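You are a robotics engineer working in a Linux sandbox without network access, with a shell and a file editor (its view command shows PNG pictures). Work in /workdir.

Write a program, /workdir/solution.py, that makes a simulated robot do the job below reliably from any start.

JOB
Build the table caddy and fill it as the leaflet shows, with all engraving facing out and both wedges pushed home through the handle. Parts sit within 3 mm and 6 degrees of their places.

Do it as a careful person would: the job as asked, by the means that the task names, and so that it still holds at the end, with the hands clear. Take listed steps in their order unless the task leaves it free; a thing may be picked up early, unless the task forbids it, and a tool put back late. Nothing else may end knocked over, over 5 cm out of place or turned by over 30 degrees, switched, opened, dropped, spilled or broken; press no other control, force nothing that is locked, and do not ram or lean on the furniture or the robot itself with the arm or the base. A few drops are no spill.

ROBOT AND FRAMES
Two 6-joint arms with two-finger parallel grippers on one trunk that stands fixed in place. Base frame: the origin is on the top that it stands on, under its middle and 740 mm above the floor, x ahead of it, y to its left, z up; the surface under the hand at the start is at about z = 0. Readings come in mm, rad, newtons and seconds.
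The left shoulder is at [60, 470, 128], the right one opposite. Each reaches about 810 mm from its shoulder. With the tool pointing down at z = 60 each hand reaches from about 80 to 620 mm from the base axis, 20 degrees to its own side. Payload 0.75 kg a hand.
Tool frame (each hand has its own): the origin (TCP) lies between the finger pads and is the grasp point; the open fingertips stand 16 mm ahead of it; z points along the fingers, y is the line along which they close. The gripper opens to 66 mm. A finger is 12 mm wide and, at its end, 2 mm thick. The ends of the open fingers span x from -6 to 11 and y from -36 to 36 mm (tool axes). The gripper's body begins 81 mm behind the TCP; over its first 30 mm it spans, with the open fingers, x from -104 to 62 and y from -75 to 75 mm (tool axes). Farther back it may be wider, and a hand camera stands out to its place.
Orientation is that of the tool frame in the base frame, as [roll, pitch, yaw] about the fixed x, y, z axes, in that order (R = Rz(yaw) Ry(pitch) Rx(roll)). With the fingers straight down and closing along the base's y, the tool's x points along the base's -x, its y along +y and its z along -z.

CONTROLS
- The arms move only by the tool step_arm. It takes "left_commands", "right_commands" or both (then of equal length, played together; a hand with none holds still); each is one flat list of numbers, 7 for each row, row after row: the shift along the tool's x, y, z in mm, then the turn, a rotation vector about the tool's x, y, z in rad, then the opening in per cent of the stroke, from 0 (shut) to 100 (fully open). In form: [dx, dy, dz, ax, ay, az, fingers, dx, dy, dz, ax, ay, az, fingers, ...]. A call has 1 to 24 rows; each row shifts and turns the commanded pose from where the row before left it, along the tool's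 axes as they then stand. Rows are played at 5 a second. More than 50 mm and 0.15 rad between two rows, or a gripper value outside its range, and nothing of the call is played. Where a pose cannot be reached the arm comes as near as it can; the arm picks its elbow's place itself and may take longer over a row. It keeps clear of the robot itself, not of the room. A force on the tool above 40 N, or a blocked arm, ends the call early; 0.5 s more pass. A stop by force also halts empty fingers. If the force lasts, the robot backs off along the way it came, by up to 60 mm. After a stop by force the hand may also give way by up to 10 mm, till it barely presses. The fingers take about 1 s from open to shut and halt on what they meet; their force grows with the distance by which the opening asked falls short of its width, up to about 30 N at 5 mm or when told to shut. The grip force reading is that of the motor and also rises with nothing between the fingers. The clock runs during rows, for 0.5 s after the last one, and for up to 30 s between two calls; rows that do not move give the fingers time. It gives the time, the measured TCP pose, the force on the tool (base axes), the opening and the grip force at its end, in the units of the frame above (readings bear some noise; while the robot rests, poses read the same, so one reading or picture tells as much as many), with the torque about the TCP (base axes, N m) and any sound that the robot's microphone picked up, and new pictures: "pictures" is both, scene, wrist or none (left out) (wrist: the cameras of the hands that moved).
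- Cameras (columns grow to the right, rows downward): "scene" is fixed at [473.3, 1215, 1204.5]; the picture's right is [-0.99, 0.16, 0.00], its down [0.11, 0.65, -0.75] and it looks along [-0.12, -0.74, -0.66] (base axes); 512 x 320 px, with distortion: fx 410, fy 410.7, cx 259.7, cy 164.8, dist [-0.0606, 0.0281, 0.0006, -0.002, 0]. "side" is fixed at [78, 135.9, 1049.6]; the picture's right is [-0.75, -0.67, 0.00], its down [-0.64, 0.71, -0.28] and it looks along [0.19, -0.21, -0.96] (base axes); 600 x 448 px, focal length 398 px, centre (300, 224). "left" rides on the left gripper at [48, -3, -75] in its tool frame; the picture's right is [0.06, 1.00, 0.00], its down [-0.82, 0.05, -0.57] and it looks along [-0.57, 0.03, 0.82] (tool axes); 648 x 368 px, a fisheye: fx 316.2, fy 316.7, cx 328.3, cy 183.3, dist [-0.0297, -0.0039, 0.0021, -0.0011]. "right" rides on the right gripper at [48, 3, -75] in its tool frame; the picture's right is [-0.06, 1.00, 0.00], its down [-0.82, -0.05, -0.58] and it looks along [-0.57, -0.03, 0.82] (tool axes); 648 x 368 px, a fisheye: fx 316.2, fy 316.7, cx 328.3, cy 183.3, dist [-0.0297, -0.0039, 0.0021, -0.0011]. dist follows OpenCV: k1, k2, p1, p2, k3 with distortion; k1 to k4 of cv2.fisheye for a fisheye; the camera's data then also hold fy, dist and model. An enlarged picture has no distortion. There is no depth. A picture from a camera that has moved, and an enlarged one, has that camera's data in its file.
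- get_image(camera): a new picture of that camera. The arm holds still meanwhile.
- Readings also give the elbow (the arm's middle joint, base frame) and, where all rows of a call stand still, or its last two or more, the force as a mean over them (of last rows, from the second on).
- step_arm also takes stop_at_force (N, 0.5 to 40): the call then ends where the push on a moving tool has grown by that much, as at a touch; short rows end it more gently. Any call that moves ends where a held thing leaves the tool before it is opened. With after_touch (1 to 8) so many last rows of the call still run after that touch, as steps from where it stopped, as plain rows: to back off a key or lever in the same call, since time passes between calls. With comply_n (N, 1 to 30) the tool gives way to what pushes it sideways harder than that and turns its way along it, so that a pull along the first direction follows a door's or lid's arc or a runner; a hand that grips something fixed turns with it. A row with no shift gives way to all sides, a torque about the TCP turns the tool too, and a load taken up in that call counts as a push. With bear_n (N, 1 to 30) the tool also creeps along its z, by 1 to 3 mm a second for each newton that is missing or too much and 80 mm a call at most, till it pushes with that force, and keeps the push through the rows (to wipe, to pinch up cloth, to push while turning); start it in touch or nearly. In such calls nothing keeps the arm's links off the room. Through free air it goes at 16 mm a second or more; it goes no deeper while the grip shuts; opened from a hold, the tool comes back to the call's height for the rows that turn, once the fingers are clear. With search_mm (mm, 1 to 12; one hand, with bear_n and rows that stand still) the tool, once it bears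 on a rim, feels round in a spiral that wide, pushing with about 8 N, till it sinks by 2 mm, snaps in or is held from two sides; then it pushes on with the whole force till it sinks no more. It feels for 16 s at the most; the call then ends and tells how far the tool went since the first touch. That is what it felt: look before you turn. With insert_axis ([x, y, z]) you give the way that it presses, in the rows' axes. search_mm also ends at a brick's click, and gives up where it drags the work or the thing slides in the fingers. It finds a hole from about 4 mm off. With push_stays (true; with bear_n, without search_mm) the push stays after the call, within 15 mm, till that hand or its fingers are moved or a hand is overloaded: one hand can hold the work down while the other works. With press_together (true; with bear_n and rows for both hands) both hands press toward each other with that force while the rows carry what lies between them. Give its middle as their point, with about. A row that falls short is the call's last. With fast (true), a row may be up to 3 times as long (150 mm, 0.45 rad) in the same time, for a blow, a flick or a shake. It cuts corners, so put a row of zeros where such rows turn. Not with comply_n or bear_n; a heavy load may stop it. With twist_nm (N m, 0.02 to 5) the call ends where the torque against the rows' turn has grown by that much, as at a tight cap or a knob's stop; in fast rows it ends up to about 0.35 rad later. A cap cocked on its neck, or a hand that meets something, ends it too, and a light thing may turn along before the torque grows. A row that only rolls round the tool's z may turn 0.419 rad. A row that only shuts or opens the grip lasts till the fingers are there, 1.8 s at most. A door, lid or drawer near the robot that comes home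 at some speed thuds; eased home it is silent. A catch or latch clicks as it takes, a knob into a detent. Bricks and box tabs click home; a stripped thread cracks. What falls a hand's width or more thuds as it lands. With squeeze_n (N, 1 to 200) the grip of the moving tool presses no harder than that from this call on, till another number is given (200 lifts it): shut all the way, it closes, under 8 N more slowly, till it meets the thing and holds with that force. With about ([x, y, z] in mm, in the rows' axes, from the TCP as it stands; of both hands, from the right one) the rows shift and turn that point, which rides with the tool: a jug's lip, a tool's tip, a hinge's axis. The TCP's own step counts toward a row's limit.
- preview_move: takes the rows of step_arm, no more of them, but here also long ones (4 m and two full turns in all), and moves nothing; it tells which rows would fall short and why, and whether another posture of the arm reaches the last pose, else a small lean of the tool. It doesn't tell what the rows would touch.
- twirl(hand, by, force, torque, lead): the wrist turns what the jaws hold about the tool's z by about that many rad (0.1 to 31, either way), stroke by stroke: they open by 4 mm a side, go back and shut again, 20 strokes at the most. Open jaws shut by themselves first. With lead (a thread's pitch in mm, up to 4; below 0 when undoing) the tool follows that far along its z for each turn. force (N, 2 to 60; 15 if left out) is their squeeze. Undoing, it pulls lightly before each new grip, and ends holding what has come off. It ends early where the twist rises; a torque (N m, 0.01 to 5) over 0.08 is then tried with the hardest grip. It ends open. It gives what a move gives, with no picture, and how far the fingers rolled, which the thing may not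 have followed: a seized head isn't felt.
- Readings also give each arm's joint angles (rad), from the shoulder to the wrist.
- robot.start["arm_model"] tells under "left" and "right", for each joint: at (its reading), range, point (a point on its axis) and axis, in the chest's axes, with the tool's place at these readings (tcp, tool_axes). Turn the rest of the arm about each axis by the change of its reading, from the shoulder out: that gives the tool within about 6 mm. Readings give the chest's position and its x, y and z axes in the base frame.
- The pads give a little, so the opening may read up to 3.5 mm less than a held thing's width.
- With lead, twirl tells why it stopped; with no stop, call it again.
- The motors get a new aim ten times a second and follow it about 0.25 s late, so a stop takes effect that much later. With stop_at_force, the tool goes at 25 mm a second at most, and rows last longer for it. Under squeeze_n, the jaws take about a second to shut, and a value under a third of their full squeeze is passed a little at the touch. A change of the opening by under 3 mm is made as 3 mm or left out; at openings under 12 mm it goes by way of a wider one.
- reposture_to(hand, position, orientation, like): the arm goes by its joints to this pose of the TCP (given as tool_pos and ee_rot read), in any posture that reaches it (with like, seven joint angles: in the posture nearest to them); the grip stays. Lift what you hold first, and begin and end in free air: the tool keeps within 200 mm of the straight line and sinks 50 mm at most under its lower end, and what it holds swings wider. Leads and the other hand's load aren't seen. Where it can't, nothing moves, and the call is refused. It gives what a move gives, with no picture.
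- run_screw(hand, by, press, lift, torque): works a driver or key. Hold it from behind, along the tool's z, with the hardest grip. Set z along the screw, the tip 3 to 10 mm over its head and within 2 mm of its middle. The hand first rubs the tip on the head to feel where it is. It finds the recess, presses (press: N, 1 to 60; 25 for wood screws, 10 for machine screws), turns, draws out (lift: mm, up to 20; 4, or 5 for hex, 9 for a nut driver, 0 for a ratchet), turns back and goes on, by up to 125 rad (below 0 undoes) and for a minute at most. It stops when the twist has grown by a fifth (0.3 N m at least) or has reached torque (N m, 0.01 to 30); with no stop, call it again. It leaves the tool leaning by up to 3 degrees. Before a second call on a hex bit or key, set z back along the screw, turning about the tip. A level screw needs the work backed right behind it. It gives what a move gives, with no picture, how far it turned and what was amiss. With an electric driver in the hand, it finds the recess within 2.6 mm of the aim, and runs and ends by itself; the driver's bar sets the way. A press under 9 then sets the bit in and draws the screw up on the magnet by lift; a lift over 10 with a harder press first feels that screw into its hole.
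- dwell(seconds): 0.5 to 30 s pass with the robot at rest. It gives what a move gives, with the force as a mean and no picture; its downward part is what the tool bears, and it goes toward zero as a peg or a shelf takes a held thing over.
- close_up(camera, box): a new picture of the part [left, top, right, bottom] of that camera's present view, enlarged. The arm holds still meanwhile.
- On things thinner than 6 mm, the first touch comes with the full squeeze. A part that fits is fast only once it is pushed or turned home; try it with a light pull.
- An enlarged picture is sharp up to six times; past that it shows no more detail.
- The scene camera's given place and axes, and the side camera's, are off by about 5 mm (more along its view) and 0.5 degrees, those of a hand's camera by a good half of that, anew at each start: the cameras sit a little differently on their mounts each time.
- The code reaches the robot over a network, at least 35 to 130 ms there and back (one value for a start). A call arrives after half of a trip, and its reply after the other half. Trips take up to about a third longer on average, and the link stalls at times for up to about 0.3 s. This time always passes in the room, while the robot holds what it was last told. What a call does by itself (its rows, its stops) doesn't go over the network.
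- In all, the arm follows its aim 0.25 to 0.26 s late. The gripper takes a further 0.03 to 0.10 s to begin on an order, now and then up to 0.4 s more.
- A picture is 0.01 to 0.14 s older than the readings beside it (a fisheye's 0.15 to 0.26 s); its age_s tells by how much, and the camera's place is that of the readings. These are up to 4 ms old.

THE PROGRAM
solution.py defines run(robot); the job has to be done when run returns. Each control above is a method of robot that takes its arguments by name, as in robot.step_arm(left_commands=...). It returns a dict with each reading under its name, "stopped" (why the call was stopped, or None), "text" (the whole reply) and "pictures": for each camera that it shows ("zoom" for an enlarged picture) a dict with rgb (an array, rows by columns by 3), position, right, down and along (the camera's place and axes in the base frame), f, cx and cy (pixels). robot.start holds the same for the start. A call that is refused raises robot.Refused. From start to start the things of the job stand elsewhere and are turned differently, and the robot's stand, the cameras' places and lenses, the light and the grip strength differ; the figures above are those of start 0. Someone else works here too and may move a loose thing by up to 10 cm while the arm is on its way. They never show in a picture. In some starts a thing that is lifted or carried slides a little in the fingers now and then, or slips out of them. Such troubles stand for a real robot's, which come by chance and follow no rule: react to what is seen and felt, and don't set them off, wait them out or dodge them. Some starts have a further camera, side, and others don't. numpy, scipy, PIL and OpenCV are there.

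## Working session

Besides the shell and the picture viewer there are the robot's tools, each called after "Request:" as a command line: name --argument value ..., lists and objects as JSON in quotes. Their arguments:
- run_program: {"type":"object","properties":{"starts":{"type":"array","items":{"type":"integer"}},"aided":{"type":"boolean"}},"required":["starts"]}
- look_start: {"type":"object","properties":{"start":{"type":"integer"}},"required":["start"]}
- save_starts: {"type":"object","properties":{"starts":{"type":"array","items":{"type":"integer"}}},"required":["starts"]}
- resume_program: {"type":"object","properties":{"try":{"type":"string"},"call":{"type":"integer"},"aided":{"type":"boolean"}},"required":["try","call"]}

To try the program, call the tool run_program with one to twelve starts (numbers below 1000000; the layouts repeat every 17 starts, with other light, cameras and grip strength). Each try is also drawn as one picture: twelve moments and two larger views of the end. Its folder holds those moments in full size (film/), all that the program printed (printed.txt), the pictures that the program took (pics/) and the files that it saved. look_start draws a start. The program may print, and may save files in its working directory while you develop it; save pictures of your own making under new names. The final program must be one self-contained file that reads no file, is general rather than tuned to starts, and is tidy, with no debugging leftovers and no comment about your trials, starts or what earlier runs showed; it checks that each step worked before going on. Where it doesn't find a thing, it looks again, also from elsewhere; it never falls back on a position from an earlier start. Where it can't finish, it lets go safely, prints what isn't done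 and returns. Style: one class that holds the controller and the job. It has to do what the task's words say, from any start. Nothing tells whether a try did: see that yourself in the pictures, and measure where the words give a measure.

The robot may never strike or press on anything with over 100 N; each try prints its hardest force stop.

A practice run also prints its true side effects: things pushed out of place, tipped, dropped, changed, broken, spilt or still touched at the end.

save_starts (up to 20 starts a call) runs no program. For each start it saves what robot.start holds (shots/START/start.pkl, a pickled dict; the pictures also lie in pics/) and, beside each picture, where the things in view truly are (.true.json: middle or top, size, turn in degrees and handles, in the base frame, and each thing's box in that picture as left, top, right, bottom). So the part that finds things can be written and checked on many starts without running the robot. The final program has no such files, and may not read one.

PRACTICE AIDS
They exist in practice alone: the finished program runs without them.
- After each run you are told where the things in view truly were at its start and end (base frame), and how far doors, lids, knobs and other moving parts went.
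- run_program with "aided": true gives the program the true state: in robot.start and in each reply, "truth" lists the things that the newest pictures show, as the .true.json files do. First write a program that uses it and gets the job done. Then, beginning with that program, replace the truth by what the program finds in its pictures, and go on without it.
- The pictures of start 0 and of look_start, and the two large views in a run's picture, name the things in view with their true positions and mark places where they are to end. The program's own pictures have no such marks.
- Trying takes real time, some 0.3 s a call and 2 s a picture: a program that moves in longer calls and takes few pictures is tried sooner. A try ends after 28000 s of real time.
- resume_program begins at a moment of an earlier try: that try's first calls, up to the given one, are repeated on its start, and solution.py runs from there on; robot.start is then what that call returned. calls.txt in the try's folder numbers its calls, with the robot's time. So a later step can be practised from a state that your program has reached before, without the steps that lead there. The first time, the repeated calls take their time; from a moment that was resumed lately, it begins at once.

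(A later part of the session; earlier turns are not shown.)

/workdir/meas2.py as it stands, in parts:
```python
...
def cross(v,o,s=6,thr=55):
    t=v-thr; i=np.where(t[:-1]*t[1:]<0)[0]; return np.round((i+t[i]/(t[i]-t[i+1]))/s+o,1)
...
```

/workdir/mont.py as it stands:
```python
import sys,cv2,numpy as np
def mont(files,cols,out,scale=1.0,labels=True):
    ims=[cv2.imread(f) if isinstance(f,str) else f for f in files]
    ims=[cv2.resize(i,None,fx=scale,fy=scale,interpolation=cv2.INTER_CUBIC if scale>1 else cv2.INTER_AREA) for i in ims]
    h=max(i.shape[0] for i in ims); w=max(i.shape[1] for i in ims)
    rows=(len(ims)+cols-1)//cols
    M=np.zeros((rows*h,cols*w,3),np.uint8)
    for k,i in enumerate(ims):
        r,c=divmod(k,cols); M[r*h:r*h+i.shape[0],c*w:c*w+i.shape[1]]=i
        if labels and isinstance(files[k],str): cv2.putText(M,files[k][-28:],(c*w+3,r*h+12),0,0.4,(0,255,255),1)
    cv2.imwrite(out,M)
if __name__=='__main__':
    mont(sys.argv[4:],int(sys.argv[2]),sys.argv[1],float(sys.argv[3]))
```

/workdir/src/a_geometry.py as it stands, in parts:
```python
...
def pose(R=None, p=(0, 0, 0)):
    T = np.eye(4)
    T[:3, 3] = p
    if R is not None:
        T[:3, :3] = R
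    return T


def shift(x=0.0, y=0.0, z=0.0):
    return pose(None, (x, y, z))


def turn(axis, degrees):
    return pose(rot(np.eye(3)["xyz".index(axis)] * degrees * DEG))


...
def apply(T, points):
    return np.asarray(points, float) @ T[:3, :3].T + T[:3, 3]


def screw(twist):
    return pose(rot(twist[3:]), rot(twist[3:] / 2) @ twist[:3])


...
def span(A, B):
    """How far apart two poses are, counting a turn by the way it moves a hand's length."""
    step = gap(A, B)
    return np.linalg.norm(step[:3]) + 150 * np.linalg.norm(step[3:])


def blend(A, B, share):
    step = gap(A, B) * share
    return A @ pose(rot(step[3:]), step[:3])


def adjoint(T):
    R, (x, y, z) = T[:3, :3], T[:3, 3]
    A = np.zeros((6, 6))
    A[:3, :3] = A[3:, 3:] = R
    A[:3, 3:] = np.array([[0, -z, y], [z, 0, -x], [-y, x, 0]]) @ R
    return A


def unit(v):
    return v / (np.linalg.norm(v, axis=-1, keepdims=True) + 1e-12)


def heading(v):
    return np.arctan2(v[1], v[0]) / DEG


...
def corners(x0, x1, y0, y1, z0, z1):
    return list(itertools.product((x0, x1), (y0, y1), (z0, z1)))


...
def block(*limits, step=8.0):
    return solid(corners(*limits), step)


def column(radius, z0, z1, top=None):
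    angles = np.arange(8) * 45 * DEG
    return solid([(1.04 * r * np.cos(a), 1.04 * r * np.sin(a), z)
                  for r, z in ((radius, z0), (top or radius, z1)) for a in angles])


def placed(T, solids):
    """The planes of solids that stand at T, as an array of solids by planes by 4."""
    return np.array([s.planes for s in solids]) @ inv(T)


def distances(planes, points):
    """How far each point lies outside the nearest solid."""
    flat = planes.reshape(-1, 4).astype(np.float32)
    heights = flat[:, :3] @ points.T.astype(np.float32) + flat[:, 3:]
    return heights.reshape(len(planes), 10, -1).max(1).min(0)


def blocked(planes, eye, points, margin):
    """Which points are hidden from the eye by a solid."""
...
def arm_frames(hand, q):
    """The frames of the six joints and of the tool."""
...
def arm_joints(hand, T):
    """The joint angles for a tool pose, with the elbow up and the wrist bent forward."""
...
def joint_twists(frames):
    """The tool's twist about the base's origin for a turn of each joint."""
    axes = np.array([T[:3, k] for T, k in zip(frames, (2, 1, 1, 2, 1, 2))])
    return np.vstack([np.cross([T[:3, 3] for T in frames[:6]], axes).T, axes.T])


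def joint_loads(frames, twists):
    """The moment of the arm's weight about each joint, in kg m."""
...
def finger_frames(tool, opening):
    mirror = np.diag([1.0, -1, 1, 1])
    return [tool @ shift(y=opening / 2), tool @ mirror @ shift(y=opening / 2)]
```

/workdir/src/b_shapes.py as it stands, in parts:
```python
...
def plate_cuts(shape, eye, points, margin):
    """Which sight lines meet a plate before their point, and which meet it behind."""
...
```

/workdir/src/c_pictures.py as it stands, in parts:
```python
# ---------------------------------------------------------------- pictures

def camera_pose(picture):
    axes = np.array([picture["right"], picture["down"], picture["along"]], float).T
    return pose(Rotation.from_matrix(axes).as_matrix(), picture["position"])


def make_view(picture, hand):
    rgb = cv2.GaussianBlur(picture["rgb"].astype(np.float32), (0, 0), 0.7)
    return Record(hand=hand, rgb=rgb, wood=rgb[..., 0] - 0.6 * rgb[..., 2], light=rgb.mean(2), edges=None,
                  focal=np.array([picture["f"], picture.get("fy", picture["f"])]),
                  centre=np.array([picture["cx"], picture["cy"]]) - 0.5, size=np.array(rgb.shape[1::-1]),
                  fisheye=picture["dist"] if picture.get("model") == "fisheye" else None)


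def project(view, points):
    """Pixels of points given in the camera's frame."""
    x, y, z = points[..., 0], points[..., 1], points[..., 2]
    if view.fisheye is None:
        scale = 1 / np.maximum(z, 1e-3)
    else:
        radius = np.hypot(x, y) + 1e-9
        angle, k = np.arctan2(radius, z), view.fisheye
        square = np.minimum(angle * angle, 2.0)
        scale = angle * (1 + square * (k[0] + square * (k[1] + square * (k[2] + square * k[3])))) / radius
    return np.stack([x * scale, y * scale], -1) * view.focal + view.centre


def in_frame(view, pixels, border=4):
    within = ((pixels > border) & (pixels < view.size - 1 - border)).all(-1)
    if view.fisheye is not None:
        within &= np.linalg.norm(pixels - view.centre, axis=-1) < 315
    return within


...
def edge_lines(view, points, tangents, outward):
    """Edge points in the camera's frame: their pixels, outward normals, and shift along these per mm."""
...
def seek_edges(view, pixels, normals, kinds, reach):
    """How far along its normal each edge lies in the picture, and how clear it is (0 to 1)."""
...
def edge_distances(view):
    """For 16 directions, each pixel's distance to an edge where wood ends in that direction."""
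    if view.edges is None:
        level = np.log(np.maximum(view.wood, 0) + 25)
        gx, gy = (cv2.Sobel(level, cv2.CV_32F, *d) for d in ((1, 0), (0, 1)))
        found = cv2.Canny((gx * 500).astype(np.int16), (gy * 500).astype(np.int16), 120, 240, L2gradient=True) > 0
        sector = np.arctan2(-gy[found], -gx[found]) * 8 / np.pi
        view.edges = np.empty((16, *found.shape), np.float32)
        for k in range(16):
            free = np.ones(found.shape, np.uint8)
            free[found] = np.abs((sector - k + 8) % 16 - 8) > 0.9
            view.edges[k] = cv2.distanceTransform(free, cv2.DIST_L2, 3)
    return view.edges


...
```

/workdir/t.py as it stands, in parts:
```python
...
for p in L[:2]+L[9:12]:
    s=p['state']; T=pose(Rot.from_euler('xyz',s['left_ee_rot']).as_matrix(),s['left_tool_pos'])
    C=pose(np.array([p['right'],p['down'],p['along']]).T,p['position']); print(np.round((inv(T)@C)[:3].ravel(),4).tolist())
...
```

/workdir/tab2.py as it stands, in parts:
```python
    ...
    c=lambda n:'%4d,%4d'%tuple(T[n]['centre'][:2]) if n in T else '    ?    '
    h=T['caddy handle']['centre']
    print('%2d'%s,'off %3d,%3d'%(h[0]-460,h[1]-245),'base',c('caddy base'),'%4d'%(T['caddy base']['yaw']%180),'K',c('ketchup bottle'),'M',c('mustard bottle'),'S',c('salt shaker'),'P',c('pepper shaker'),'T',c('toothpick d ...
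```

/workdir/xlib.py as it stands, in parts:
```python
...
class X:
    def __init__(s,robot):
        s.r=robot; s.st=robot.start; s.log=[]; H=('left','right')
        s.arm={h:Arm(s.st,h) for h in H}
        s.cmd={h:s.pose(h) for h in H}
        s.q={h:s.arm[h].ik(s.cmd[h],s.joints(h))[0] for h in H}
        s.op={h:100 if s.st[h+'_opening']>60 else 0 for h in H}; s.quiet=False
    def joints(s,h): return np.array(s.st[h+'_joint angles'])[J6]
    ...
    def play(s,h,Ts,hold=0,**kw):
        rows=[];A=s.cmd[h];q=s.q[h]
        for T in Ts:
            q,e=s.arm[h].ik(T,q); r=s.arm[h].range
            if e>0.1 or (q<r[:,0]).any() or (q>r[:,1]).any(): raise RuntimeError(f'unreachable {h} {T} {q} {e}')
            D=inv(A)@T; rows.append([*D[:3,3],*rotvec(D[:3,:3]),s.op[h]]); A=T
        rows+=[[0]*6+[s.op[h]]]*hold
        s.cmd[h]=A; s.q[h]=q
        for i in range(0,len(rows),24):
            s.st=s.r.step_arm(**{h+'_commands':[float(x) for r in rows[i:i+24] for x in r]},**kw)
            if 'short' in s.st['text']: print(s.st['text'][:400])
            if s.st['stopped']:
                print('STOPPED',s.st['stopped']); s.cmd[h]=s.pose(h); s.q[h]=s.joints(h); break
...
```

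```bash
cd /workdir && cat > src/d_estimate.py <<'EOF'
class CaddyJob:
    """The controller of both arms, and the job that it does."""

    def __init__(self, robot):
        self.robot = robot
        self.random = np.random.default_rng(0)
        self.things, self.slots = {}, {}
        self.state, self.cov = np.zeros(0), np.zeros((0, 0))
        self.read, self.joints, self.loads, self.mount = {}, {}, {}, {}
        self.opening = {hand: STROKE for hand in HANDS}
        for hand in HANDS:
            self.reserve(hand, [2.2 * DEG] * 6 + [0, 0.6 * DEG, 0.8 * DEG, 4 * DEG, 4 * DEG, 0])
            self.state[self.slots[hand]][6:] = np.array([0, 1, 0.6, 6, 6, 0]) * DEG
            self.reserve(hand + " play", PLAY)
        self.take(robot.start)
        self.aim = dict(self.read)
        for hand in HANDS:
            self.mount[hand] = inv(self.read[hand]) @ camera_pose(robot.start["pictures"][hand])
            self.put(hand + " camera", self.mount[hand], [3, 3, 3] + [0.3 * DEG] * 3, hand)

    # ------------------------------------------------------------ the estimate

    def reserve(self, name, spread):
        """Gives a name its own part of the state, or starts that part afresh."""
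        if name not in self.slots:
            self.slots[name] = slice(len(self.state), len(self.state) + len(spread))
            self.state, self.cov = np.pad(self.state, (0, len(spread))), np.pad(self.cov, (0, len(spread)))
        part = self.slots[name]
        self.state[part] = self.cov[part] = self.cov[:, part] = 0
        self.cov[part, part] = np.diag(np.square(spread))

    def put(self, name, T, spread, parent=None, shape=None):
        """Takes a thing to be at T in its parent's frame, give or take the spread."""
        self.things[name] = Record(pose=T, parent=parent, shape=shape or SHAPES.get(name))
        self.reserve(name, spread)

    def loosen(self, name, spread):
        self.cov[self.slots[name], self.slots[name]] += np.diag(np.square(spread))

    def take(self, reply):
        """Notes a reply's readings."""
        self.reply = reply
        for hand in HANDS:
            R = Rotation.from_euler("xyz", reply[hand + "_ee_rot"]).as_matrix()
            self.note(hand, pose(R, reply[hand + "_tool_pos"]))

    def note(self, hand, T):
        """Notes a tool's reading. What the calibration leaves unexplained fades as the arm moves."""
        moved = span(self.read.get(hand, T), T)
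        if moved > 0.3:
            keep, part = min(np.exp(-moved / 150), 0.93), self.slots[hand + " play"]
            self.state[part] *= keep
            self.cov[part] *= keep
            self.cov[:, part] *= keep
            self.loosen(hand + " play", PLAY * np.sqrt(1 - keep ** 2))
        self.read[hand], self.joints[hand] = T, arm_joints(hand, T)
        frames = arm_frames(hand, self.joints[hand])
        self.loads[hand] = joint_loads(frames, joint_twists(frames))

    def true_joints(self, hand, state=None):
        errors = (self.state if state is None else state)[self.slots[hand]]
        return self.joints[hand] + errors[:6] + errors[6:] * self.loads[hand]

    def where(self, name, state=None):
        """The pose of a thing, or of a hand's tool."""
        state = self.state if state is None else state
        if name in HANDS:
            return arm_frames(name, self.true_joints(name, state))[-1] @ screw(state[self.slots[name + " play"]])
        thing = self.things[name]
        T = thing.pose @ screw(state[self.slots[name]])
        return self.where(thing.parent, state) @ T if thing.parent else T

    def sway(self, name, state):
        """How a thing's twist about the base's origin depends on the state."""
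        if name in HANDS:
            slope, own = np.zeros((6, len(state))), name + " play"
            twists = joint_twists(arm_frames(name, self.true_joints(name, state)))
            slope[:, self.slots[name]] = np.hstack([twists, twists * self.loads[name]])
        else:
            parent, own = self.things[name].parent, name
            slope = self.sway(parent, state) if parent else np.zeros((6, len(state)))
        slope[:, self.slots[own]] = adjoint(self.where(name, state))
        return slope

    def hand_planes(self, hand, state=None, fingers_only=False):
        frames = arm_frames(hand, self.true_joints(hand, state))
        tool = self.where(hand, state)
        parts = [placed(T, [FINGER]) for T in finger_frames(tool, self.reply[hand + "_opening"])]
        if not fingers_only:
            parts += [placed(tool, PALM), placed(frames[1], UPPER_ARM), placed(frames[2], LOWER_ARM)]
        return np.vstack(parts)

    def visible_edges(self, view, names, state):
        """For each thing, the edges that nothing hides, in the thing's own frame."""
        camera = self.where(view.hand + " camera", state)
        eye, shown = camera[:3, 3], {}
        poses = {name: self.where(name, state) for name, thing in self.things.items() if thing.shape}
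        shapes = {name: self.things[name].shape for name in poses}
        for name in names:
            shape, T = shapes[name], poses[name]
            edges = (plate_edges if shape.flat else round_edges)(shape, apply(inv(T), eye))
            points = apply(T, edges[0])
            local = apply(inv(camera), points)
            keep = np.flatnonzero((local[:, 2] > 20) & in_frame(view, project(view, local)))
            solids = [self.hand_planes(view.hand, state, True), self.hand_planes(OTHER[view.hand], state)]
            solids += [placed(poses[n], s.solids) for n, s in shapes.items() if n != name and not s.flat]
            if len(keep):
                keep = keep[~blocked(np.vstack(solids), eye, points[keep], 1.0)]
            for other, plate_shape in shapes.items():
                if other != name and plate_shape.flat and len(keep):
                    back = inv(poses[other])
                    before, behind = plate_cuts(plate_shape, apply(back, eye), apply(back, points[keep]), 0.5)
                    keep = keep[~(before | behind & (edges[3][keep] == FACE_ON_GROUND))]
            if len(keep) >= 8:
                shown[name] = [column[keep] for column in edges]
        return shown

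    def relate(self, view, shown, state):
        """The edges in the camera's frame, and how the things' twists there depend on the state."""
        camera = view.hand + " camera"
        back, own = inv(self.where(camera, state)), self.sway(camera, state)
        points, tangents, outward, slopes = [], [], [], []
        for name, (P, T, N, _) in shown.items():
            D = back @ self.where(name, state)
            points.append(apply(D, P))
            tangents.append(T @ D[:3, :3].T)
            outward.append(N @ D[:3, :3].T)
            slopes.append(adjoint(back) @ (self.sway(name, state) - own))
        owner = np.repeat(np.arange(len(shown)), [len(P) for P in points])
        kinds = np.concatenate([edges[3] for edges in shown.values()])
        return np.vstack(points), np.vstack(tangents), np.vstack(outward), kinds, owner, np.vstack(slopes)

    def rough_fit(self, view, names):
        """The likely state whose outlines lie nearest to the picture's edges, found by sampling."""
        shown = self.visible_edges(view, names, self.state)
        if not shown:
            return self.state
        points, tangents, outward, kinds, owner, slopes = self.relate(view, shown, self.state)
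        pick = np.flatnonzero(kinds <= FACE_ON_GROUND)
        if len(pick) < 8:
            return self.state
        pick = pick[::len(pick) // 120 + 1]
        points, owner = points[pick], owner[pick]
        normals = edge_lines(view, points, tangents[pick], outward[pick])[1]
        sectors = np.round(np.arctan2(normals[:, 1], normals[:, 0]) * 8 / np.pi).astype(int) % 16
        values, vectors = np.linalg.eigh(slopes @ self.cov @ slopes.T)
        basis = self.cov @ slopes.T @ vectors / np.sqrt(np.maximum(values, 1e-12))
        twists = (slopes @ basis).reshape(len(shown), 6, -1)[owner]
        moves = (twists[:, :3] + np.cross(twists[:, 3:], points[:, :, None], axis=1)).astype(np.float32)
        draws = self.random.normal(size=(3000, basis.shape[1]))
        for limit in np.array([14, 10, 7, 5, 3]) * max(1, view.focal[0] / 450):
            moved = points.astype(np.float32) + np.moveaxis(moves @ draws.T.astype(np.float32), 2, 0)
            index = np.clip(project(view, moved) + 0.5, 0, view.size - 1).astype(int)
            cost = np.minimum(edge_distances(view)[sectors, index[..., 1], index[..., 0]], limit).mean(1) / limit
            elite = draws[np.argsort(cost + 0.002 * np.square(draws).sum(1))[:20]]
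            parents = elite[self.random.integers(0, [[6], [20], [20]], (3, 800))]
            draws = np.vstack([elite, parents[0] + 0.6 * (parents[1] - parents[2])
                               + 0.01 * limit * self.random.normal(size=parents[0].shape)])
        return self.state + basis @ elite[0]

    def fit(self, view, names, rough=False):
        """Fits outlines to a picture. Gives the new state and covariance, and the share of edges found."""
        state = self.rough_fit(view, names) if rough else self.state
        first = 7 * max(1, view.focal[0] / 450)
        for step, reach in enumerate((first, first * 0.7, first * 0.5, 2.5, 2.5)):
            if step % 2 == 0:
                shown = self.visible_edges(view, names, state)
                if not shown:
                    return Record(state=self.state, cov=self.cov, share={}, count={})
            points, tangents, outward, kinds, owner, slopes = self.relate(view, shown, state)
            pixels, normals, gradients = edge_lines(view, points, tangents, outward)
            offsets, clarity = seek_edges(view, pixels, normals, kinds, reach)
            size = len(slopes)
            rows = np.zeros((len(points), size + 1))
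            rows[np.arange(len(points))[:, None], 6 * owner[:, None] + np.arange(6)] = np.c_[
                gradients, np.cross(points, gradients)]
            rows[:, size] = GLARE[kinds]
            offsets = offsets - 0.3 * GLARE[kinds]
            scale = np.linalg.norm(gradients, axis=1)
            trust = clarity * TRUST[kinds] / (0.3 + 0.08 * scale ** 2)
            prior = np.pad(slopes @ self.cov @ slopes.T, (0, 1))
            prior[size, size] = 0.05
            done = np.r_[slopes @ (state - self.state), 0]
            misses = offsets
            for _ in range(4):
                weights = trust / (1 + (misses / (0.3 * reach + 0.1 * scale)) ** 2) ** 2
                information = rows.T @ (rows * weights[:, None])
                gain = np.linalg.inv(np.eye(size + 1) + information @ prior)
                pull = gain @ (rows.T @ (weights * offsets) + information @ done)
                misses = offsets - rows @ (prior @ pull - done)
            spread = self.cov @ slopes.T
            state = self.state + spread @ pull[:size]
        cov = self.cov - spread @ (gain @ information)[:size, :size] @ spread.T
        found = (clarity > 0.3) & (np.abs(misses) < 0.8 + 0.25 * scale)
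        return Record(state=state, cov=(cov + cov.T) / 2,
                      share={n: np.average(found[owner == k], weights=TRUST[kinds][owner == k])
                             for k, n in enumerate(shown)},
                      count={n: len(edges[0]) for n, edges in shown.items()})

    def accept(self, fit):
        self.state, self.cov = fit.state, fit.cov

    def snap(self, hand, points=None):
        """A picture from a hand's camera: the whole of it, or enlarged around some points."""
        if points is None:
            reply = self.robot.get_image(camera=hand)
            picture = reply["pictures"][hand]
        else:
            whole = make_view(self.robot.start["pictures"][hand], hand)
            pixels = project(whole, apply(inv(self.where(hand + " camera")), points))
            low, high = pixels.min(0), pixels.max(0)
            half = np.clip((high - low).max() / 2 + 12, 60, 190)
            x = np.clip((low[0] + high[0]) / 2, half, whole.size[0] - half)
            y = np.clip((low[1] + high[1]) / 2, 10, whole.size[1] - 10)
            reply = self.robot.close_up(camera=hand, box=[float(v) for v in (x - half, y - 10, x + half, y + 10)])
            picture = reply["pictures"]["zoom"]
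        self.take(reply)
        self.note(hand, camera_pose(picture) @ inv(self.mount[hand]))
        return make_view(picture, hand)

EOF
cat > src/e_motion.py <<'EOF'
    # ------------------------------------------------------------ planning

    def motor_joints(self, hand, q):
        """The readings at which the joints truly stand at q."""
        frames, errors = arm_frames(hand, q), self.state[self.slots[hand]]
        return q - errors[:6] - errors[6:] * joint_loads(frames, joint_twists(frames))

    def reach(self, hand, T):
        """The joint angles for a tool pose, or None where it is out of reach."""
        q = arm_joints(hand, T)
        motor = q - self.state[self.slots[hand]][:6]
        return q if q[2] > JOINT_LOW[2] and (motor > JOINT_LOW).all() and (motor < JOINT_HIGH).all() else None

    def carried(self, hand):
        def root(name):
            parent = self.things[name].parent if name in self.things else None
            return root(parent) if parent else name
        return [name for name, thing in self.things.items() if thing.shape and root(name) == hand]

    def obstacles(self, hand, ignore=(), other_arm=True):
        """The planes of everything that this arm must keep off."""
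        skip = [*ignore, *self.carried(hand)]
        parts = [placed(self.where(name), thing.shape.solids)
                 for name, thing in self.things.items() if thing.shape and name not in skip]
        if other_arm:
            parts.append(self.hand_planes(OTHER[hand]) - [0, 0, 0, ARM_MARGIN])
        return np.vstack(parts + [placed(np.eye(4), ROOM)])

    def hand_points(self, hand, opening=None, load=True):
        """Points of the gripper and of what it holds, in the tool's frame."""
        frames = finger_frames(np.eye(4), self.reply[hand + "_opening"] if opening is None else opening)
        parts = [apply(T, FINGER.points) for T in frames] + [s.points for s in PALM]
        for name in self.carried(hand) if load else ():
            T = inv(self.where(hand)) @ self.where(name)
            parts += [apply(T, s.points) for s in self.things[name].shape.solids]
        return np.vstack(parts)

    def clearance(self, hand, q, points, planes):
        frames = arm_frames(hand, q)
        cloud = [apply(frames[6], points), apply(frames[1], UPPER_ARM[0].points), apply(frames[2], LOWER_ARM[0].points)]
        return distances(planes, np.vstack(cloud)).min()

    def room_at(self, hand, T, points, planes):
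        q = self.reach(hand, T)
        return -np.inf if q is None else self.clearance(hand, q, points, planes)

    def raised(self, hand, T, rise):
        """Joint angles for a pose higher up, drawn in towards the shoulder as far as that takes."""
        inward = unit((SHOULDER[hand] - T[:3, 3]) * [1, 1, 0])
        for draw in (0, 25, 50, 90, 140):
            q = self.reach(hand, shift(*(inward * draw + [0, 0, rise]))@ T)
            if q is not None:
                return q
        return None

    def route(self, hand, goal, margin=MARGIN):
        """Joint angles along a free way to a tool pose, or None."""
        here, start, end = self.where(hand), self.true_joints(hand), self.reach(hand, goal)
        if end is None:
            return None
        points, planes = self.hand_points(hand), self.obstacles(hand)
        first, last = (self.clearance(hand, q, points, planes) for q in (start, end))

        def follow(vias):
            path = [start]
            for q in vias + [end]:
                path += list(np.linspace(path[-1], q, int(np.abs((q - path[-1]) * LEVERS).max() / 12) + 2)[1:])
            for k in sorted(range(1, len(path) - 1), key=lambda k: k % 5):
                need = min(margin, first - 2 + 1.5 * k, last - 2 + 1.5 * (len(path) - 1 - k))
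                if self.clearance(hand, path[k], points, planes) < need:
                    return None
            return path

        def detours():
            yield []
            rises = sorted(itertools.product((0, 50, 110, 180), repeat=2), key=sum)[1:]
            ends = [[self.raised(hand, T, rise) for T, rise in zip((here, goal), pair) if rise] for pair in rises]
            ends += [[self.reach(hand, T @ shift(z=-back)) for T in (here, goal)] for back in (50, 100)]
            ends = [vias for vias in ends if all(q is not None for q in vias)]
            yield from ends
            for _ in range(150):
                vias = ends[self.random.integers(len(ends))] if ends else [start, end]
                middle = (vias[0] + vias[-1]) / 2 + self.random.normal(size=6) * [0.3, 0.25, 0.25, 0.2, 0.2, 0.4]
                yield [vias[0], np.clip(middle, JOINT_LOW + 0.1, JOINT_HIGH - 0.1), vias[-1]]

        return next(filter(None, map(follow, detours())), None)

    # ------------------------------------------------------------ moving

    def command(self, hand, T):
        """The pose to command for the tool to be truly at T."""
        q = arm_joints(hand, T @ inv(screw(self.state[self.slots[hand + " play"]])))
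        return arm_frames(hand, self.motor_joints(hand, q))[-1]

    def play(self, hand, aims, rest=0, **options):
        """Commands poses one after the other, then rests for some rows."""
        rows, last = [], self.aim[hand]
        for aim in aims:
            step = gap(last, aim)
            count = int(max(np.linalg.norm(step[:3]) / 48, np.linalg.norm(step[3:]) / 0.145)) + 1
            rows += [blend(last, aim, (k + 1) / count) for k in range(count)]
            last = aim
        rows += [last] * rest
        for k in range(0, len(rows), 24):
            numbers = []
            for aim in rows[k:k + 24]:
                numbers += [*gap(self.aim[hand], aim).tolist(), float(100 * self.opening[hand] / STROKE)]
                self.aim[hand] = aim
            self.take(self.robot.step_arm(**{hand + "_commands": numbers}, **options))
            if self.reply["stopped"] or span(self.aim[hand], self.read[hand]) > 60:
                self.aim[hand] = self.read[hand]
                raise RuntimeError(f"the {hand} arm was stopped: {self.reply['stopped']}")

    def travel(self, hand, goal, rest=2):
        """Moves the tool to a pose through free air."""
        path = self.route(hand, goal) or self.route(hand, goal, MARGIN / 2)
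        if path is None:
            raise RuntimeError(f"no free way for the {hand} arm")
        poses = [arm_frames(hand, q)[-1] for q in path]
        steps = [gap(A, B) for A, B in zip(poses, poses[1:])]
        times = np.cumsum([0] + [max(np.linalg.norm(s[:3]) / 40, np.linalg.norm(s[3:]) / 0.13) for s in steps])
        count = int(times[-1] * 1.15) + 2
        phase = np.arange(1, count + 1) / count
        moments = (phase - 0.1 * np.sin(2 * np.pi * phase)) * times[-1]
        joints = np.array([np.interp(moments, times, column) for column in np.transpose(path)]).T
        self.play(hand, [self.command(hand, arm_frames(hand, q)[-1]) for q in joints], rest)

    def slide(self, hand, goal, pace=12.0, rest=0):
        """Moves the commanded pose straight to where the tool would be at the goal."""
        start, end = self.aim[hand], self.command(hand, goal)
        count = int(span(start, end) / pace) + 1
        self.play(hand, [blend(start, end, (k + 1) / count) for k in range(count)], rest)

    def grip(self, hand, opening, **options):
        self.opening[hand] = opening
        self.play(hand, [], 3, **options)

    def viewpoint(self, hand, target, bearing, tilt, distance, roll=0.0):
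        """The tool pose from which the hand's camera has a point ahead of the fingers."""
        sight = pose(None, target) @ turn("z", bearing) @ turn("y", -tilt) @ turn("z", roll) @ DOWN
        return sight @ shift(z=-distance) @ turn("y", 8) @ shift(*-self.mount[hand][:3, 3])

EOF
cat > src/b2_models.py <<'EOF'
def round_edges(shape, eye):
    pass


SHAPES = {"base": BASE, "deck": DECK, "handle": HANDLE, "first end wall": END_WALL, "second end wall": END_WALL,
          "first long wall": LONG_WALL, "second long wall": LONG_WALL, "plaque": PLAQUE,
          "first wedge": WEDGE, "second wedge": WEDGE}
ROOM = [block(-2000, 2000, -2000, 2000, -100, 0, step=4000), block(-150, 50, -50, 50, 0, 900, step=4000)]
PLAY = np.array([0.5, 0.5, 0.5, 0.12 * DEG, 0.12 * DEG, 0.12 * DEG])
GLARE = np.array([1.0, 1, -1, 0])
TRUST = np.array([1.0, 0.7, 0.3, 0.5])
LEVERS = np.array([550, 550, 400, 220, 220, 110])
MARGIN, ARM_MARGIN = 20.0, 10.0


EOF
cat > build.py <<'EOF'
import glob,sys
src=''.join(open(f).read() for f in sorted(glob.glob('/workdir/src/*.py'),key=lambda f:(f.split('/')[-1][0],f.split('/')[-1][1]!='_',f)))
open('/workdir/job.py','w').write(src)
if len(sys.argv)>1: open('/workdir/solution.py','w').write(src)
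EOF
cat > dev.py <<'EOF'
import sys,os,pickle,time,traceback,copy
sys.path.insert(0,'/workdir')
from job import *
import job
np.set_printoptions(precision=2,suppress=True,linewidth=170)
def deg(g): return np.r_[g[:3],np.degrees(g[3:])]
def xyz(T): return np.r_[T[:3,3],Rotation.from_matrix(T[:3,:3]).as_euler('xyz',degrees=True)]
class Dev(CaddyJob):
    def __init__(s,robot,resume=None):
        s.n=0; s.calls=0; s.logf=open('log.txt','w'); os.makedirs('views',exist_ok=True)
        if resume:
            s.restore(resume); s.robot=robot; s.take(robot.start)
        else: super().__init__(robot)
    def log(s,*a): print(f"[{s.reply['time']:.0f}]",*a,file=s.logf,flush=True)
    def memory(s):
        d={k:v for k,v in s.__dict__.items() if k not in('robot','logf','views')}
        d['reply']={k:v for k,v in s.reply.items() if k!='pictures'}
        d['things']={n:Record(**{**t.__dict__,'shape':None if t.shape is SHAPES.get(n) else t.shape}) for n,t in s.things.items()}
        return d
    def restore(s,d):
        if isinstance(d,str): d=pickle.load(open(d,'rb'))
        s.__dict__.update(copy.deepcopy(d))
        for n,t in s.things.items(): t.shape=t.shape or SHAPES.get(n)
    def mark(s,tag):
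        pickle.dump(s.memory(),open(f'mark_{tag}.pkl','wb')); s.log('MARK',tag,'call',s.calls)
    def take(s,reply):
        if hasattr(s,'reply'): s.calls+=reply is not s.robot.start
        super().take(reply)
        if reply.get('stopped') or 'short' in reply.get('text',''): s.log('STOP',reply['stopped'],reply['text'][:300])
    def snap(s,hand,points=None):
        v=super().snap(hand,points); s.n+=1; v.n=s.n
        pic=list(s.reply['pictures'].values())[0]
        pickle.dump((s.memory(),pic,hand),open(f'views/{s.n:03d}.pkl','wb')); return v
    def fit(s,view,names,rough=False):
        t=time.process_time(); f=super().fit(view,names,rough)
        s.log('fit',view.n,view.hand,'rough' if rough else '',{n:(round(float(v),2),f.count[n]) for n,v in f.share.items()},f'{time.process_time()-t:.2f}s')
        if s.robot is not None: cv2.imwrite(f'views/{view.n:03d}.jpg',s.draw(view,names,f.state))
        return f
    def draw(s,view,names,state=None,scale=1):
        state=s.state if state is None else state
        im=np.ascontiguousarray(view.rgb[...,::-1].clip(0,255).astype(np.uint8))
        if scale!=1: im=cv2.resize(im,None,fx=scale,fy=scale,interpolation=cv2.INTER_CUBIC)
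        cam=s.where(view.hand+' camera',state)
        for n,(P,T,N,K) in s.visible_edges(view,names,state).items():
            p=(project(view,apply(inv(cam)@s.where(n,state),P))+0.5)*scale-0.5
            for q,k in zip(p,K): cv2.circle(im,tuple(np.round(q*16).astype(int).tolist()),12,[(0,0,255),(255,0,255),(0,255,0),(255,255,0)][k],-1,cv2.LINE_AA,4)
        cv2.putText(im,f'{view.n} {view.hand} t{s.reply["time"]:.0f}',(3,14),0,0.5,(0,255,255),1)
        return im
    def calib(s):
        for h in HANDS:
            e=s.state[s.slots[h]]; s.log(h,'off',np.degrees(e[:6]),'flex',np.degrees(e[7:11]),'mount',deg(s.state[s.slots[h+' camera']]),'+-',np.sqrt(np.diag(s.cov)[s.slots[h+' camera']])[:3],'play',deg(s.state[s.slots[h+' play']]))
def load(run,n):
    """offline: the job's memory and the view as they were at picture n"""
    d,pic,hand=pickle.load(open(f'/workdir/runs/{run}/views/{n:03d}.pkl','rb'))
    j=Dev.__new__(Dev); j.restore(d); j.robot=None; j.logf=sys.stdout
    v=make_view(pic,hand); v.n=n; return j,v
EOF
python3 - <<'EOF'
import re
s=open('/workdir/src/d_estimate.py').read()
s=s.replace('''            self.mount[hand] = inv(self.read[hand]) @ camera_pose(robot.start["pictures"][hand])
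''','''            self.mount[hand] = inv(self.read[hand]) @ camera_pose(robot.start["pictures"][hand])
            self.lens[hand] = make_lens(robot.start["pictures"][hand])
''').replace("self.read, self.joints, self.loads, self.mount = {}, {}, {}, {}","self.read, self.joints, self.loads, self.mount, self.lens = {}, {}, {}, {}, {}").replace('''whole = make_view(self.robot.start["pictures"][hand], hand)''','whole = self.lens[hand]')
open('/workdir/src/d_estimate.py','w').write(s)
s=open('/workdir/src/c_pictures.py').read()
a=s.index('def make_view'); b=s.index('def project')
s=s[:a]+'''def make_lens(picture):
    return Record(focal=np.array([picture["f"], picture.get("fy", picture["f"])]),
                  centre=np.array([picture["cx"], picture["cy"]]) - 0.5, size=np.array(picture["rgb"].shape[1::-1]),
                  fisheye=picture["dist"] if picture.get("model") == "fisheye" else None)


def make_view(picture, hand):
    rgb = cv2.GaussianBlur(picture["rgb"].astype(np.float32), (0, 0), 0.7)
    return Record(hand=hand, rgb=rgb, edges=None, **vars(make_lens(picture)))


'''+s[b:]
s=s.replace("np.maximum(view.wood, 0)","np.maximum(view.rgb[..., 0] - 0.6 * view.rgb[..., 2], 0)")
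open('/workdir/src/c_pictures.py','w').write(s)
EOF
python3 build.py && cat > solution.py <<'EOF'
import sys
sys.path.insert(0,'/workdir')
from dev import *
def run(robot):
    j=Dev(robot)
    T={t['name']:t for t in robot.start['truth']}
    b=T['caddy base']; d=T['caddy deck']; dx,dy=T['caddy handle']['centre'][0]-460,T['caddy handle']['centre'][1]-245
    flat=[1,1,0.3,0.1*DEG,0.1*DEG,0.5*DEG]
    j.put('base',shift(*b['centre'][:2],BASE_TOP-THICK/2)@turn('z',b['yaw']),flat)
    j.put('deck',shift(*d['centre'][:2],23)@turn('z',-90),[.3,.3,.5,.1*DEG,.1*DEG,.1*DEG])
    def look(h,tg,bearing,tilt,dist,roll,names,pts=None,rough=True):
        try: j.travel(h,j.viewpoint(h,tg,bearing,tilt,dist,roll),3)
        except RuntimeError as e: j.log(e,tg,bearing,tilt,dist,roll); return
        v=j.snap(h,pts); f=j.fit(v,names,rough)
        if f.share and min(f.share.values())>0.55: j.accept(f)
        return v
    c=j.where('base')[:3,3]; e=j.where('deck')[:3,3]
    box=lambda p,r:np.array(corners(-r,r,-r,r,0,0))+p
    j.travel('right',shift(330,-330,300)@DOWN)
    for a in ((-70,10,300,0),(-70,20,280,80),(-70,20,280,-80),(-90,45,300,0),(-50,15,250,150)): look('left',c,*a,['base'],box(c,110))
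    j.calib()
    r=np.array([350+dx,245+dy,20]); w=np.array([445+dx,-20+dy,20])
    for tg,a in ((r,(0,45,300,0)),(r,(-30,50,300,0)),(r,(-80,50,300,0)),(r,(-40,5,330,0)),(w,(-40,50,230,0)),(w,(-70,50,230,0))):
        look('left',tg,*a,['base'],box(tg,110 if tg is r else 80),False)
    j.travel('left',shift(250,300,300)@turn('z',-30)@DOWN)
    for tg,a in ((c,(70,10,300,0)),(e,(40,15,280,80)),(e,(40,15,280,-80)),(c,(90,45,300,0)),(e,(40,35,300,0))): look('right',tg,*a,['base','deck'],box(tg,110))
    j.calib()
    for tg,a in ((w,(30,50,230,0)),(w,(50,35,230,0))): look('right',tg,*a,['base'],box(tg,80),False)
    for n in ('ketchup bottle','mustard bottle','salt shaker','pepper shaker','toothpick dispenser'):
        if n in T:
            p=np.array(T[n]['centre']); j.log(n,p,j.n+1)
            look('right',p,heading(p-SHOULDER['right']),45,270,0,['deck'],np.array(corners(-30,30,-30,30,-80,80))+p,False)
    for tg,a in (((400,-450,0),(0,10,380,0)),((400,-550,0),(-20,20,380,-60)),((500,-150,0),(30,25,400,0))): look('right',np.array(tg),*a,['deck'],None,False)
    j.calib(); j.mark('end')
EOF
```

```text
(no output)
```

Request:
run_program --starts '[4,14]' --aided true

```text
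start 4: the program crashed; ended at 7 s after 3 calls; force stops 0; side effects: none; picture: runs/013_start4/film.png
truly, at the start (base frame, mm): caddy base middle [196.0, 42.0, 5.0], turned -44.0 degrees; caddy end wall middle [240.0, 245.0, 40.0], turned -90.0 degrees; engraved caddy wall middle [350.0, 245.0, 37.0], turned -90.0 degrees; caddy end wall middle [295.0, 245.0, 40.0], turned -90.0 degrees; engraved caddy wall middle [405.0, 245.0, 37.0], turned -90.0 degrees; caddy handle middle [460.0, 245.0, 75.0], turned -90.0 degrees; ketchup bottle middle [431.0, -167.0, 73.0], turned 90.0 degrees; mustard bottle middle [441.0, -569.0, 73.0], turned -69.0 degrees; salt shaker middle [469.0, -442.0, 44.0], turned 102.0 degrees; pepper shaker middle [592.0, -287.0, 44.0], turned 18.0 degrees; toothpick dispenser middle [239.0, -550.0, 44.0], turned -49.0 degrees; caddy deck middle [315.0, -290.0, 23.0], turned -90.0 degrees; caddy wedge middle [445.0, -37.0, 24.0], turned -90.0 degrees; caddy wedge middle [445.0, -102.0, 24.0], turned -90.0 degrees; menu plaque middle [445.0, 50.0, 64.0], turned -90.0 degrees; caddy leaflet middle [601.0, 2.0, 133.0], turned -94.0 degrees
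truly, at the end (base frame, mm): caddy base middle [196.0, 42.0, 5.0], turned -44.0 degrees; caddy end wall middle [240.0, 245.0, 40.0], turned -90.0 degrees; engraved caddy wall middle [350.0, 245.0, 37.0], turned -90.0 degrees; caddy end wall middle [295.0, 245.0, 40.0], turned -90.0 degrees; engraved caddy wall middle [405.0, 245.0, 37.0], turned -90.0 degrees; caddy handle middle [460.0, 245.0, 75.0], turned -90.0 degrees; ketchup bottle middle [431.0, -167.0, 73.0], turned 90.0 degrees; mustard bottle middle [441.0, -569.0, 73.0], turned -69.0 degrees; salt shaker middle [469.0, -442.0, 44.0], turned 102.0 degrees; pepper shaker middle [592.0, -287.0, 44.0], turned 18.0 degrees; toothpick dispenser middle [239.0, -550.0, 44.0], turned -49.0 degrees; caddy deck middle [315.0, -290.0, 23.0], turned -90.0 degrees; caddy wedge middle [445.0, -37.0, 24.0], turned -90.0 degrees; caddy wedge middle [445.0, -102.0, 24.0], turned -90.0 degrees; menu plaque middle [445.0, 50.0, 64.0], turned -90.0 degrees; caddy leaflet middle [601.0, 2.0, 133.0], turned -94.0 degrees
Traceback (most recent call last):
  File "solution.py", line 20, in run
    for a in ((-70,10,300,0),(-70,20,280,80),(-70,20,280,-80),(-90,45,300,0),(-50,15,250,150)): look('left',c,*a,['base'],box(c,110))
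                                                                                                ~~~~^^^^^^^^^^^^^^^^^^^^^^^^^^^^^^^^^
  File "solution.py", line 14, in look
    v=j.snap(h,pts); f=j.fit(v,names,rough)
  File "/workdir/dev.py", line 31, in snap
    v=super().snap(hand,points); s.n+=1; v.n=s.n
  File "/workdir/job.py", line 647, in snap
    self.take(reply)
    ~~~~~~~~~^^^^^^^
  File "/workdir/dev.py", line 28, in take
    super().take(reply)
    ~~~~~~~~~~~~^^^^^^^
  File "/workdir/job.py", line 474, in take
    R = Rotation.from_euler("xyz", reply[hand + "_ee_rot"]).as_matrix()
                                   ~~~~~^^^^^^^^^^^^^^^^^^
KeyError: 'left_ee_rot'

start 14: the program crashed; ended at 8 s after 4 calls; force stops 0; side effects: none; picture: runs/013_start14/film.png
truly, at the start (base frame, mm): caddy base middle [205.0, -32.0, 5.0], turned -122.0 degrees; caddy end wall middle [240.0, 245.0, 40.0], turned -90.0 degrees; engraved caddy wall middle [350.0, 245.0, 37.0], turned -90.0 degrees; caddy end wall middle [295.0, 245.0, 40.0], turned -90.0 degrees; engraved caddy wall middle [405.0, 245.0, 37.0], turned -90.0 degrees; caddy handle middle [460.0, 245.0, 75.0], turned -90.0 degrees; ketchup bottle middle [599.0, -408.0, 73.0], turned -123.0 degrees; mustard bottle middle [427.0, -210.0, 73.0], turned 170.0 degrees; salt shaker middle [516.0, -280.0, 44.0], turned -1.0 degrees; pepper shaker middle [292.0, -569.0, 44.0], turned 107.0 degrees; toothpick dispenser middle [267.0, -444.0, 44.0], turned -74.0 degrees; caddy deck middle [315.0, -290.0, 23.0], turned -90.0 degrees; caddy wedge middle [445.0, -37.0, 24.0], turned -90.0 degrees; caddy wedge middle [445.0, -102.0, 24.0], turned -90.0 degrees; menu plaque middle [445.0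, 50.0, 64.0], turned -90.0 degrees; caddy leaflet middle [593.0, 41.0, 133.0], turned -95.0 degrees
truly, at the end (base frame, mm): caddy base middle [205.0, -32.0, 5.0], turned -122.0 degrees; caddy end wall middle [240.0, 245.0, 40.0], turned -90.0 degrees; engraved caddy wall middle [350.0, 245.0, 37.0], turned -90.0 degrees; caddy end wall middle [295.0, 245.0, 40.0], turned -90.0 degrees; engraved caddy wall middle [405.0, 245.0, 37.0], turned -90.0 degrees; caddy handle middle [460.0, 245.0, 75.0], turned -90.0 degrees; ketchup bottle middle [599.0, -408.0, 73.0], turned -123.0 degrees; mustard bottle middle [427.0, -210.0, 73.0], turned 170.0 degrees; salt shaker middle [516.0, -280.0, 44.0], turned -1.0 degrees; pepper shaker middle [292.0, -569.0, 44.0], turned 107.0 degrees; toothpick dispenser middle [267.0, -444.0, 44.0], turned -74.0 degrees; caddy deck middle [315.0, -290.0, 23.0], turned -90.0 degrees; caddy wedge middle [445.0, -37.0, 24.0], turned -90.0 degrees; caddy wedge middle [445.0, -102.0, 24.0], turned -90.0 degrees; menu plaque middle [445.0, 50.0, 64.0], turned -90.0 degrees; caddy leaflet middle [593.0, 41.0, 133.0], turned -95.0 degrees
Traceback (most recent call last):
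  File "solution.py", line 20, in run
    for a in ((-70,10,300,0),(-70,20,280,80),(-70,20,280,-80),(-90,45,300,0),(-50,15,250,150)): look('left',c,*a,['base'],box(c,110))
                                                                                                ~~~~^^^^^^^^^^^^^^^^^^^^^^^^^^^^^^^^^
  File "solution.py", line 14, in look
    v=j.snap(h,pts); f=j.fit(v,names,rough)
  File "/workdir/dev.py", line 31, in snap
    v=super().snap(hand,points); s.n+=1; v.n=s.n
  File "/workdir/job.py", line 647, in snap
    self.take(reply)
    ~~~~~~~~~^^^^^^^
  File "/workdir/dev.py", line 28, in take
    super().take(reply)
    ~~~~~~~~~~~~^^^^^^^
  File "/workdir/job.py", line 474, in take
    R = Rotation.from_euler("xyz", reply[hand + "_ee_rot"]).as_matrix()
                                   ~~~~~^^^^^^^^^^^^^^^^^^
KeyError: 'left_ee_rot'
```

```bash
cd /workdir && python3 - <<'EOF'
s=open('src/d_estimate.py').read()
s=s.replace('''            reply = self.robot.get_image(camera=hand)
            picture = reply["pictures"][hand]
''','''            picture = self.robot.get_image(camera=hand)["pictures"][hand]
''').replace('''            reply = self.robot.close_up(camera=hand, box=[float(v) for v in (x - half, y - 10, x + half, y + 10)])
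            picture = reply["pictures"]["zoom"]
        self.take(reply)
''','''            box = [float(v) for v in (x - half, y - 10, x + half, y + 10)]
            picture = self.robot.close_up(camera=hand, box=box)["pictures"]["zoom"]
''')
open('src/d_estimate.py','w').write(s)
s=open('dev.py').read()
s=s.replace("class Dev(CaddyJob):",'''class Spy:
    def __init__(s,r): s.r=r; s.start=r.start; s.Refused=r.Refused; s.calls=0; s.last=None
    def __getattr__(s,n):
        def call(**k): s.calls+=1; s.last=getattr(s.r,n)(**k); return s.last
        return call
class Dev(CaddyJob):''').replace("s.n=0; s.calls=0;","robot=Spy(robot); s.n=0;").replace("s.restore(resume); s.robot=robot;","s.restore(resume); s.robot=robot; robot.calls=s.calls;").replace("        if hasattr(s,'reply'): s.calls+=reply is not s.robot.start\n","").replace("pic=list(s.reply['pictures'].values())[0]","pic=list(s.robot.last['pictures'].values())[0]").replace("    def mark(s,tag):\n","    def mark(s,tag):\n        s.calls=s.robot.calls\n")
open('dev.py','w').write(s)
EOF
python3 build.py
```

```text
(no output)
```

Request:
run_program --starts '[14]' --aided true

```text
start 14: the program ran to its end; ended at 119 s after 56 calls; force stops 0; side effects: none; picture: runs/014_start14/film.png
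truly, at the start (base frame, mm): caddy base middle [205.0, -32.0, 5.0], turned -122.0 degrees; caddy end wall middle [240.0, 245.0, 40.0], turned -90.0 degrees; engraved caddy wall middle [350.0, 245.0, 37.0], turned -90.0 degrees; caddy end wall middle [295.0, 245.0, 40.0], turned -90.0 degrees; engraved caddy wall middle [405.0, 245.0, 37.0], turned -90.0 degrees; caddy handle middle [460.0, 245.0, 75.0], turned -90.0 degrees; ketchup bottle middle [599.0, -408.0, 73.0], turned -123.0 degrees; mustard bottle middle [427.0, -210.0, 73.0], turned 170.0 degrees; salt shaker middle [516.0, -280.0, 44.0], turned -1.0 degrees; pepper shaker middle [292.0, -569.0, 44.0], turned 107.0 degrees; toothpick dispenser middle [267.0, -444.0, 44.0], turned -74.0 degrees; caddy deck middle [315.0, -290.0, 23.0], turned -90.0 degrees; caddy wedge middle [445.0, -37.0, 24.0], turned -90.0 degrees; caddy wedge middle [445.0, -102.0, 24.0], turned -90.0 degrees; menu plaque middle [445.0, 50.0, 64.0], turned -90.0 degrees; caddy leaflet middle [593.0, 41.0, 133.0], turned -95.0 degrees
truly, at the end (base frame, mm): caddy base middle [205.0, -32.0, 5.0], turned -122.0 degrees; caddy end wall middle [240.0, 245.0, 40.0], turned -90.0 degrees; engraved caddy wall middle [350.0, 245.0, 37.0], turned -90.0 degrees; caddy end wall middle [295.0, 245.0, 40.0], turned -90.0 degrees; engraved caddy wall middle [405.0, 245.0, 37.0], turned -90.0 degrees; caddy handle middle [460.0, 245.0, 75.0], turned -90.0 degrees; ketchup bottle middle [599.0, -408.0, 73.0], turned -123.0 degrees; mustard bottle middle [427.0, -210.0, 73.0], turned 170.0 degrees; salt shaker middle [516.0, -280.0, 44.0], turned -1.0 degrees; pepper shaker middle [292.0, -569.0, 44.0], turned 107.0 degrees; toothpick dispenser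 middle [267.0, -444.0, 44.0], turned -74.0 degrees; caddy deck middle [315.0, -290.0, 23.0], turned -90.0 degrees; caddy wedge middle [445.0, -37.0, 24.0], turned -90.0 degrees; caddy wedge middle [445.0, -102.0, 24.0], turned -90.0 degrees; menu plaque middle [445.0, 50.0, 64.0], turned -90.0 degrees; caddy leaflet middle [593.0, 41.0, 133.0], turned -95.0 degrees
```

```bash
cd /workdir && cat runs/014_start14/log.txt; python3 mont.py v/a.png 5 0.6 runs/014_start14/views/0{01,02,03,04,05,06,07,08,09,10,11,12,13,14,15}.jpg
```

```text
[8] fit 1 left rough {'base': (0.96, 534)} 0.25s
[14] fit 2 left rough {'base': (0.94, 502)} 0.18s
[22] fit 3 left rough {'base': (0.95, 550)} 0.22s
[27] fit 4 left rough {'base': (0.88, 677)} 0.17s
[27] no free way for the left arm [205.   -32.     7.65] -50 15 250 150
[27] left off [ 1.17 -0.47 -0.12 -1.51  1.8  -2.28] flex [0.22 0.63 3.27 5.37] mount [ 0.63  2.23 -0.59 -0.   -0.   -0.06] +- [0.49 0.55 0.93] play [ 0.08  0.1   0.09  0.05 -0.05 -0.07]
[27] right off [0. 0. 0. 0. 0. 0.] flex [1.  0.6 6.  6. ] mount [0. 0. 0. 0. 0. 0.] +- [3. 3. 3.] play [0. 0. 0. 0. 0. 0.]
[34] fit 5 left  {} 0.00s
[36] fit 6 left  {'base': (0.88, 93)} 0.03s
[41] fit 7 left  {'base': (0.83, 287)} 0.03s
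[45] fit 8 left  {} 0.00s
[49] fit 9 left  {} 0.00s
[52] fit 10 left  {} 0.00s
[60] fit 11 right rough {'base': (0.95, 552), 'deck': (0.95, 29)} 0.17s
[64] fit 12 right rough {'base': (0.76, 80), 'deck': (0.95, 762)} 0.21s
[73] fit 13 right rough {'deck': (0.95, 782)} 0.21s
[81] fit 14 right rough {'base': (0.87, 683)} 0.18s
[84] fit 15 right rough {'base': (0.78, 162), 'deck': (0.93, 885)} 0.20s
[84] left off [ 0.96 -0.3  -0.18 -1.4   1.86 -2.08] flex [ 0.16  0.46 -0.15  1.22] mount [ 0.68  2.43 -0.82 -0.05 -0.05 -0.09] +- [0.47 0.48 0.64] play [-0. -0.  0.  0. -0. -0.]
[84] right off [ 1.07  0.72 -1.5  -2.84  1.39  2.74] flex [-0.54  0.61  4.58  4.83] mount [-0.23 -0.08  2.58 -0.18 -0.14 -0.04] +- [0.46 0.48 0.65] play [-0.14  0.32  0.48  0.04 -0.08 -0.02]
[88] fit 16 right  {} 0.00s
[91] fit 17 right  {} 0.00s
[91] ketchup bottle [ 599. -408.   73.] 18
[95] fit 18 right  {} 0.00s
[95] mustard bottle [ 427. -210.   73.] 19
[98] fit 19 right  {'deck': (1.0, 28)} 0.02s
[98] salt shaker [ 516. -280.   44.] 20
[101] fit 20 right  {} 0.00s
[101] pepper shaker [ 292. -569.   44.] 21
[104] fit 21 right  {} 0.00s
[104] toothpick dispenser [ 267. -444.   44.] 22
[104] no free way for the right arm [ 267. -444.   44.] 7.159080423076813 45 270 0
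[108] fit 22 right  {'deck': (0.95, 200)} 0.03s
[113] fit 23 right  {} 0.00s
[119] fit 24 right  {} 0.00s
[119] left off [ 0.95 -0.3  -0.18 -1.39  1.85 -2.08] flex [ 0.16  0.48 -0.31  1.17] mount [ 0.65  2.39 -0.79 -0.06 -0.05 -0.09] +- [0.47 0.48 0.64] play [-0. -0. -0.  0. -0. -0.]
[119] right off [ 1.13  0.67 -1.42 -2.89  1.38  2.81] flex [-0.47  0.46  4.85  3.95] mount [-0.11 -0.15  2.58 -0.17 -0.14 -0.04] +- [0.45 0.47 0.64] play [0. 0. 0. 0. 0. 0.]
[119] MARK end call 56
```

```bash
cd /workdir && cat > raw.py <<'EOF'
# raw.py RUN cols scale n... : raw pictures (or with prefix j: drawn) -> v/a.png
import sys,pickle,cv2
from mont import mont
ims=[]
for n in sys.argv[4:]:
    if n[0]=='j': ims.append(cv2.imread(f'runs/{sys.argv[1]}/views/{int(n[1:]):03d}.jpg')); continue
    d,pic,h=pickle.load(open(f'runs/{sys.argv[1]}/views/{int(n):03d}.pkl','rb')); im=pic['rgb'][...,::-1].copy(); cv2.putText(im,n+' '+h,(3,14),0,0.5,(0,255,255),1); ims.append(im)
mont(ims,int(sys.argv[2]),'v/a.png',float(sys.argv[3]))
EOF
python3 raw.py 014_start14 4 0.75 j4 5 6 8 9 10 16 17 18 19 20 21
```

```text
(no output)
```

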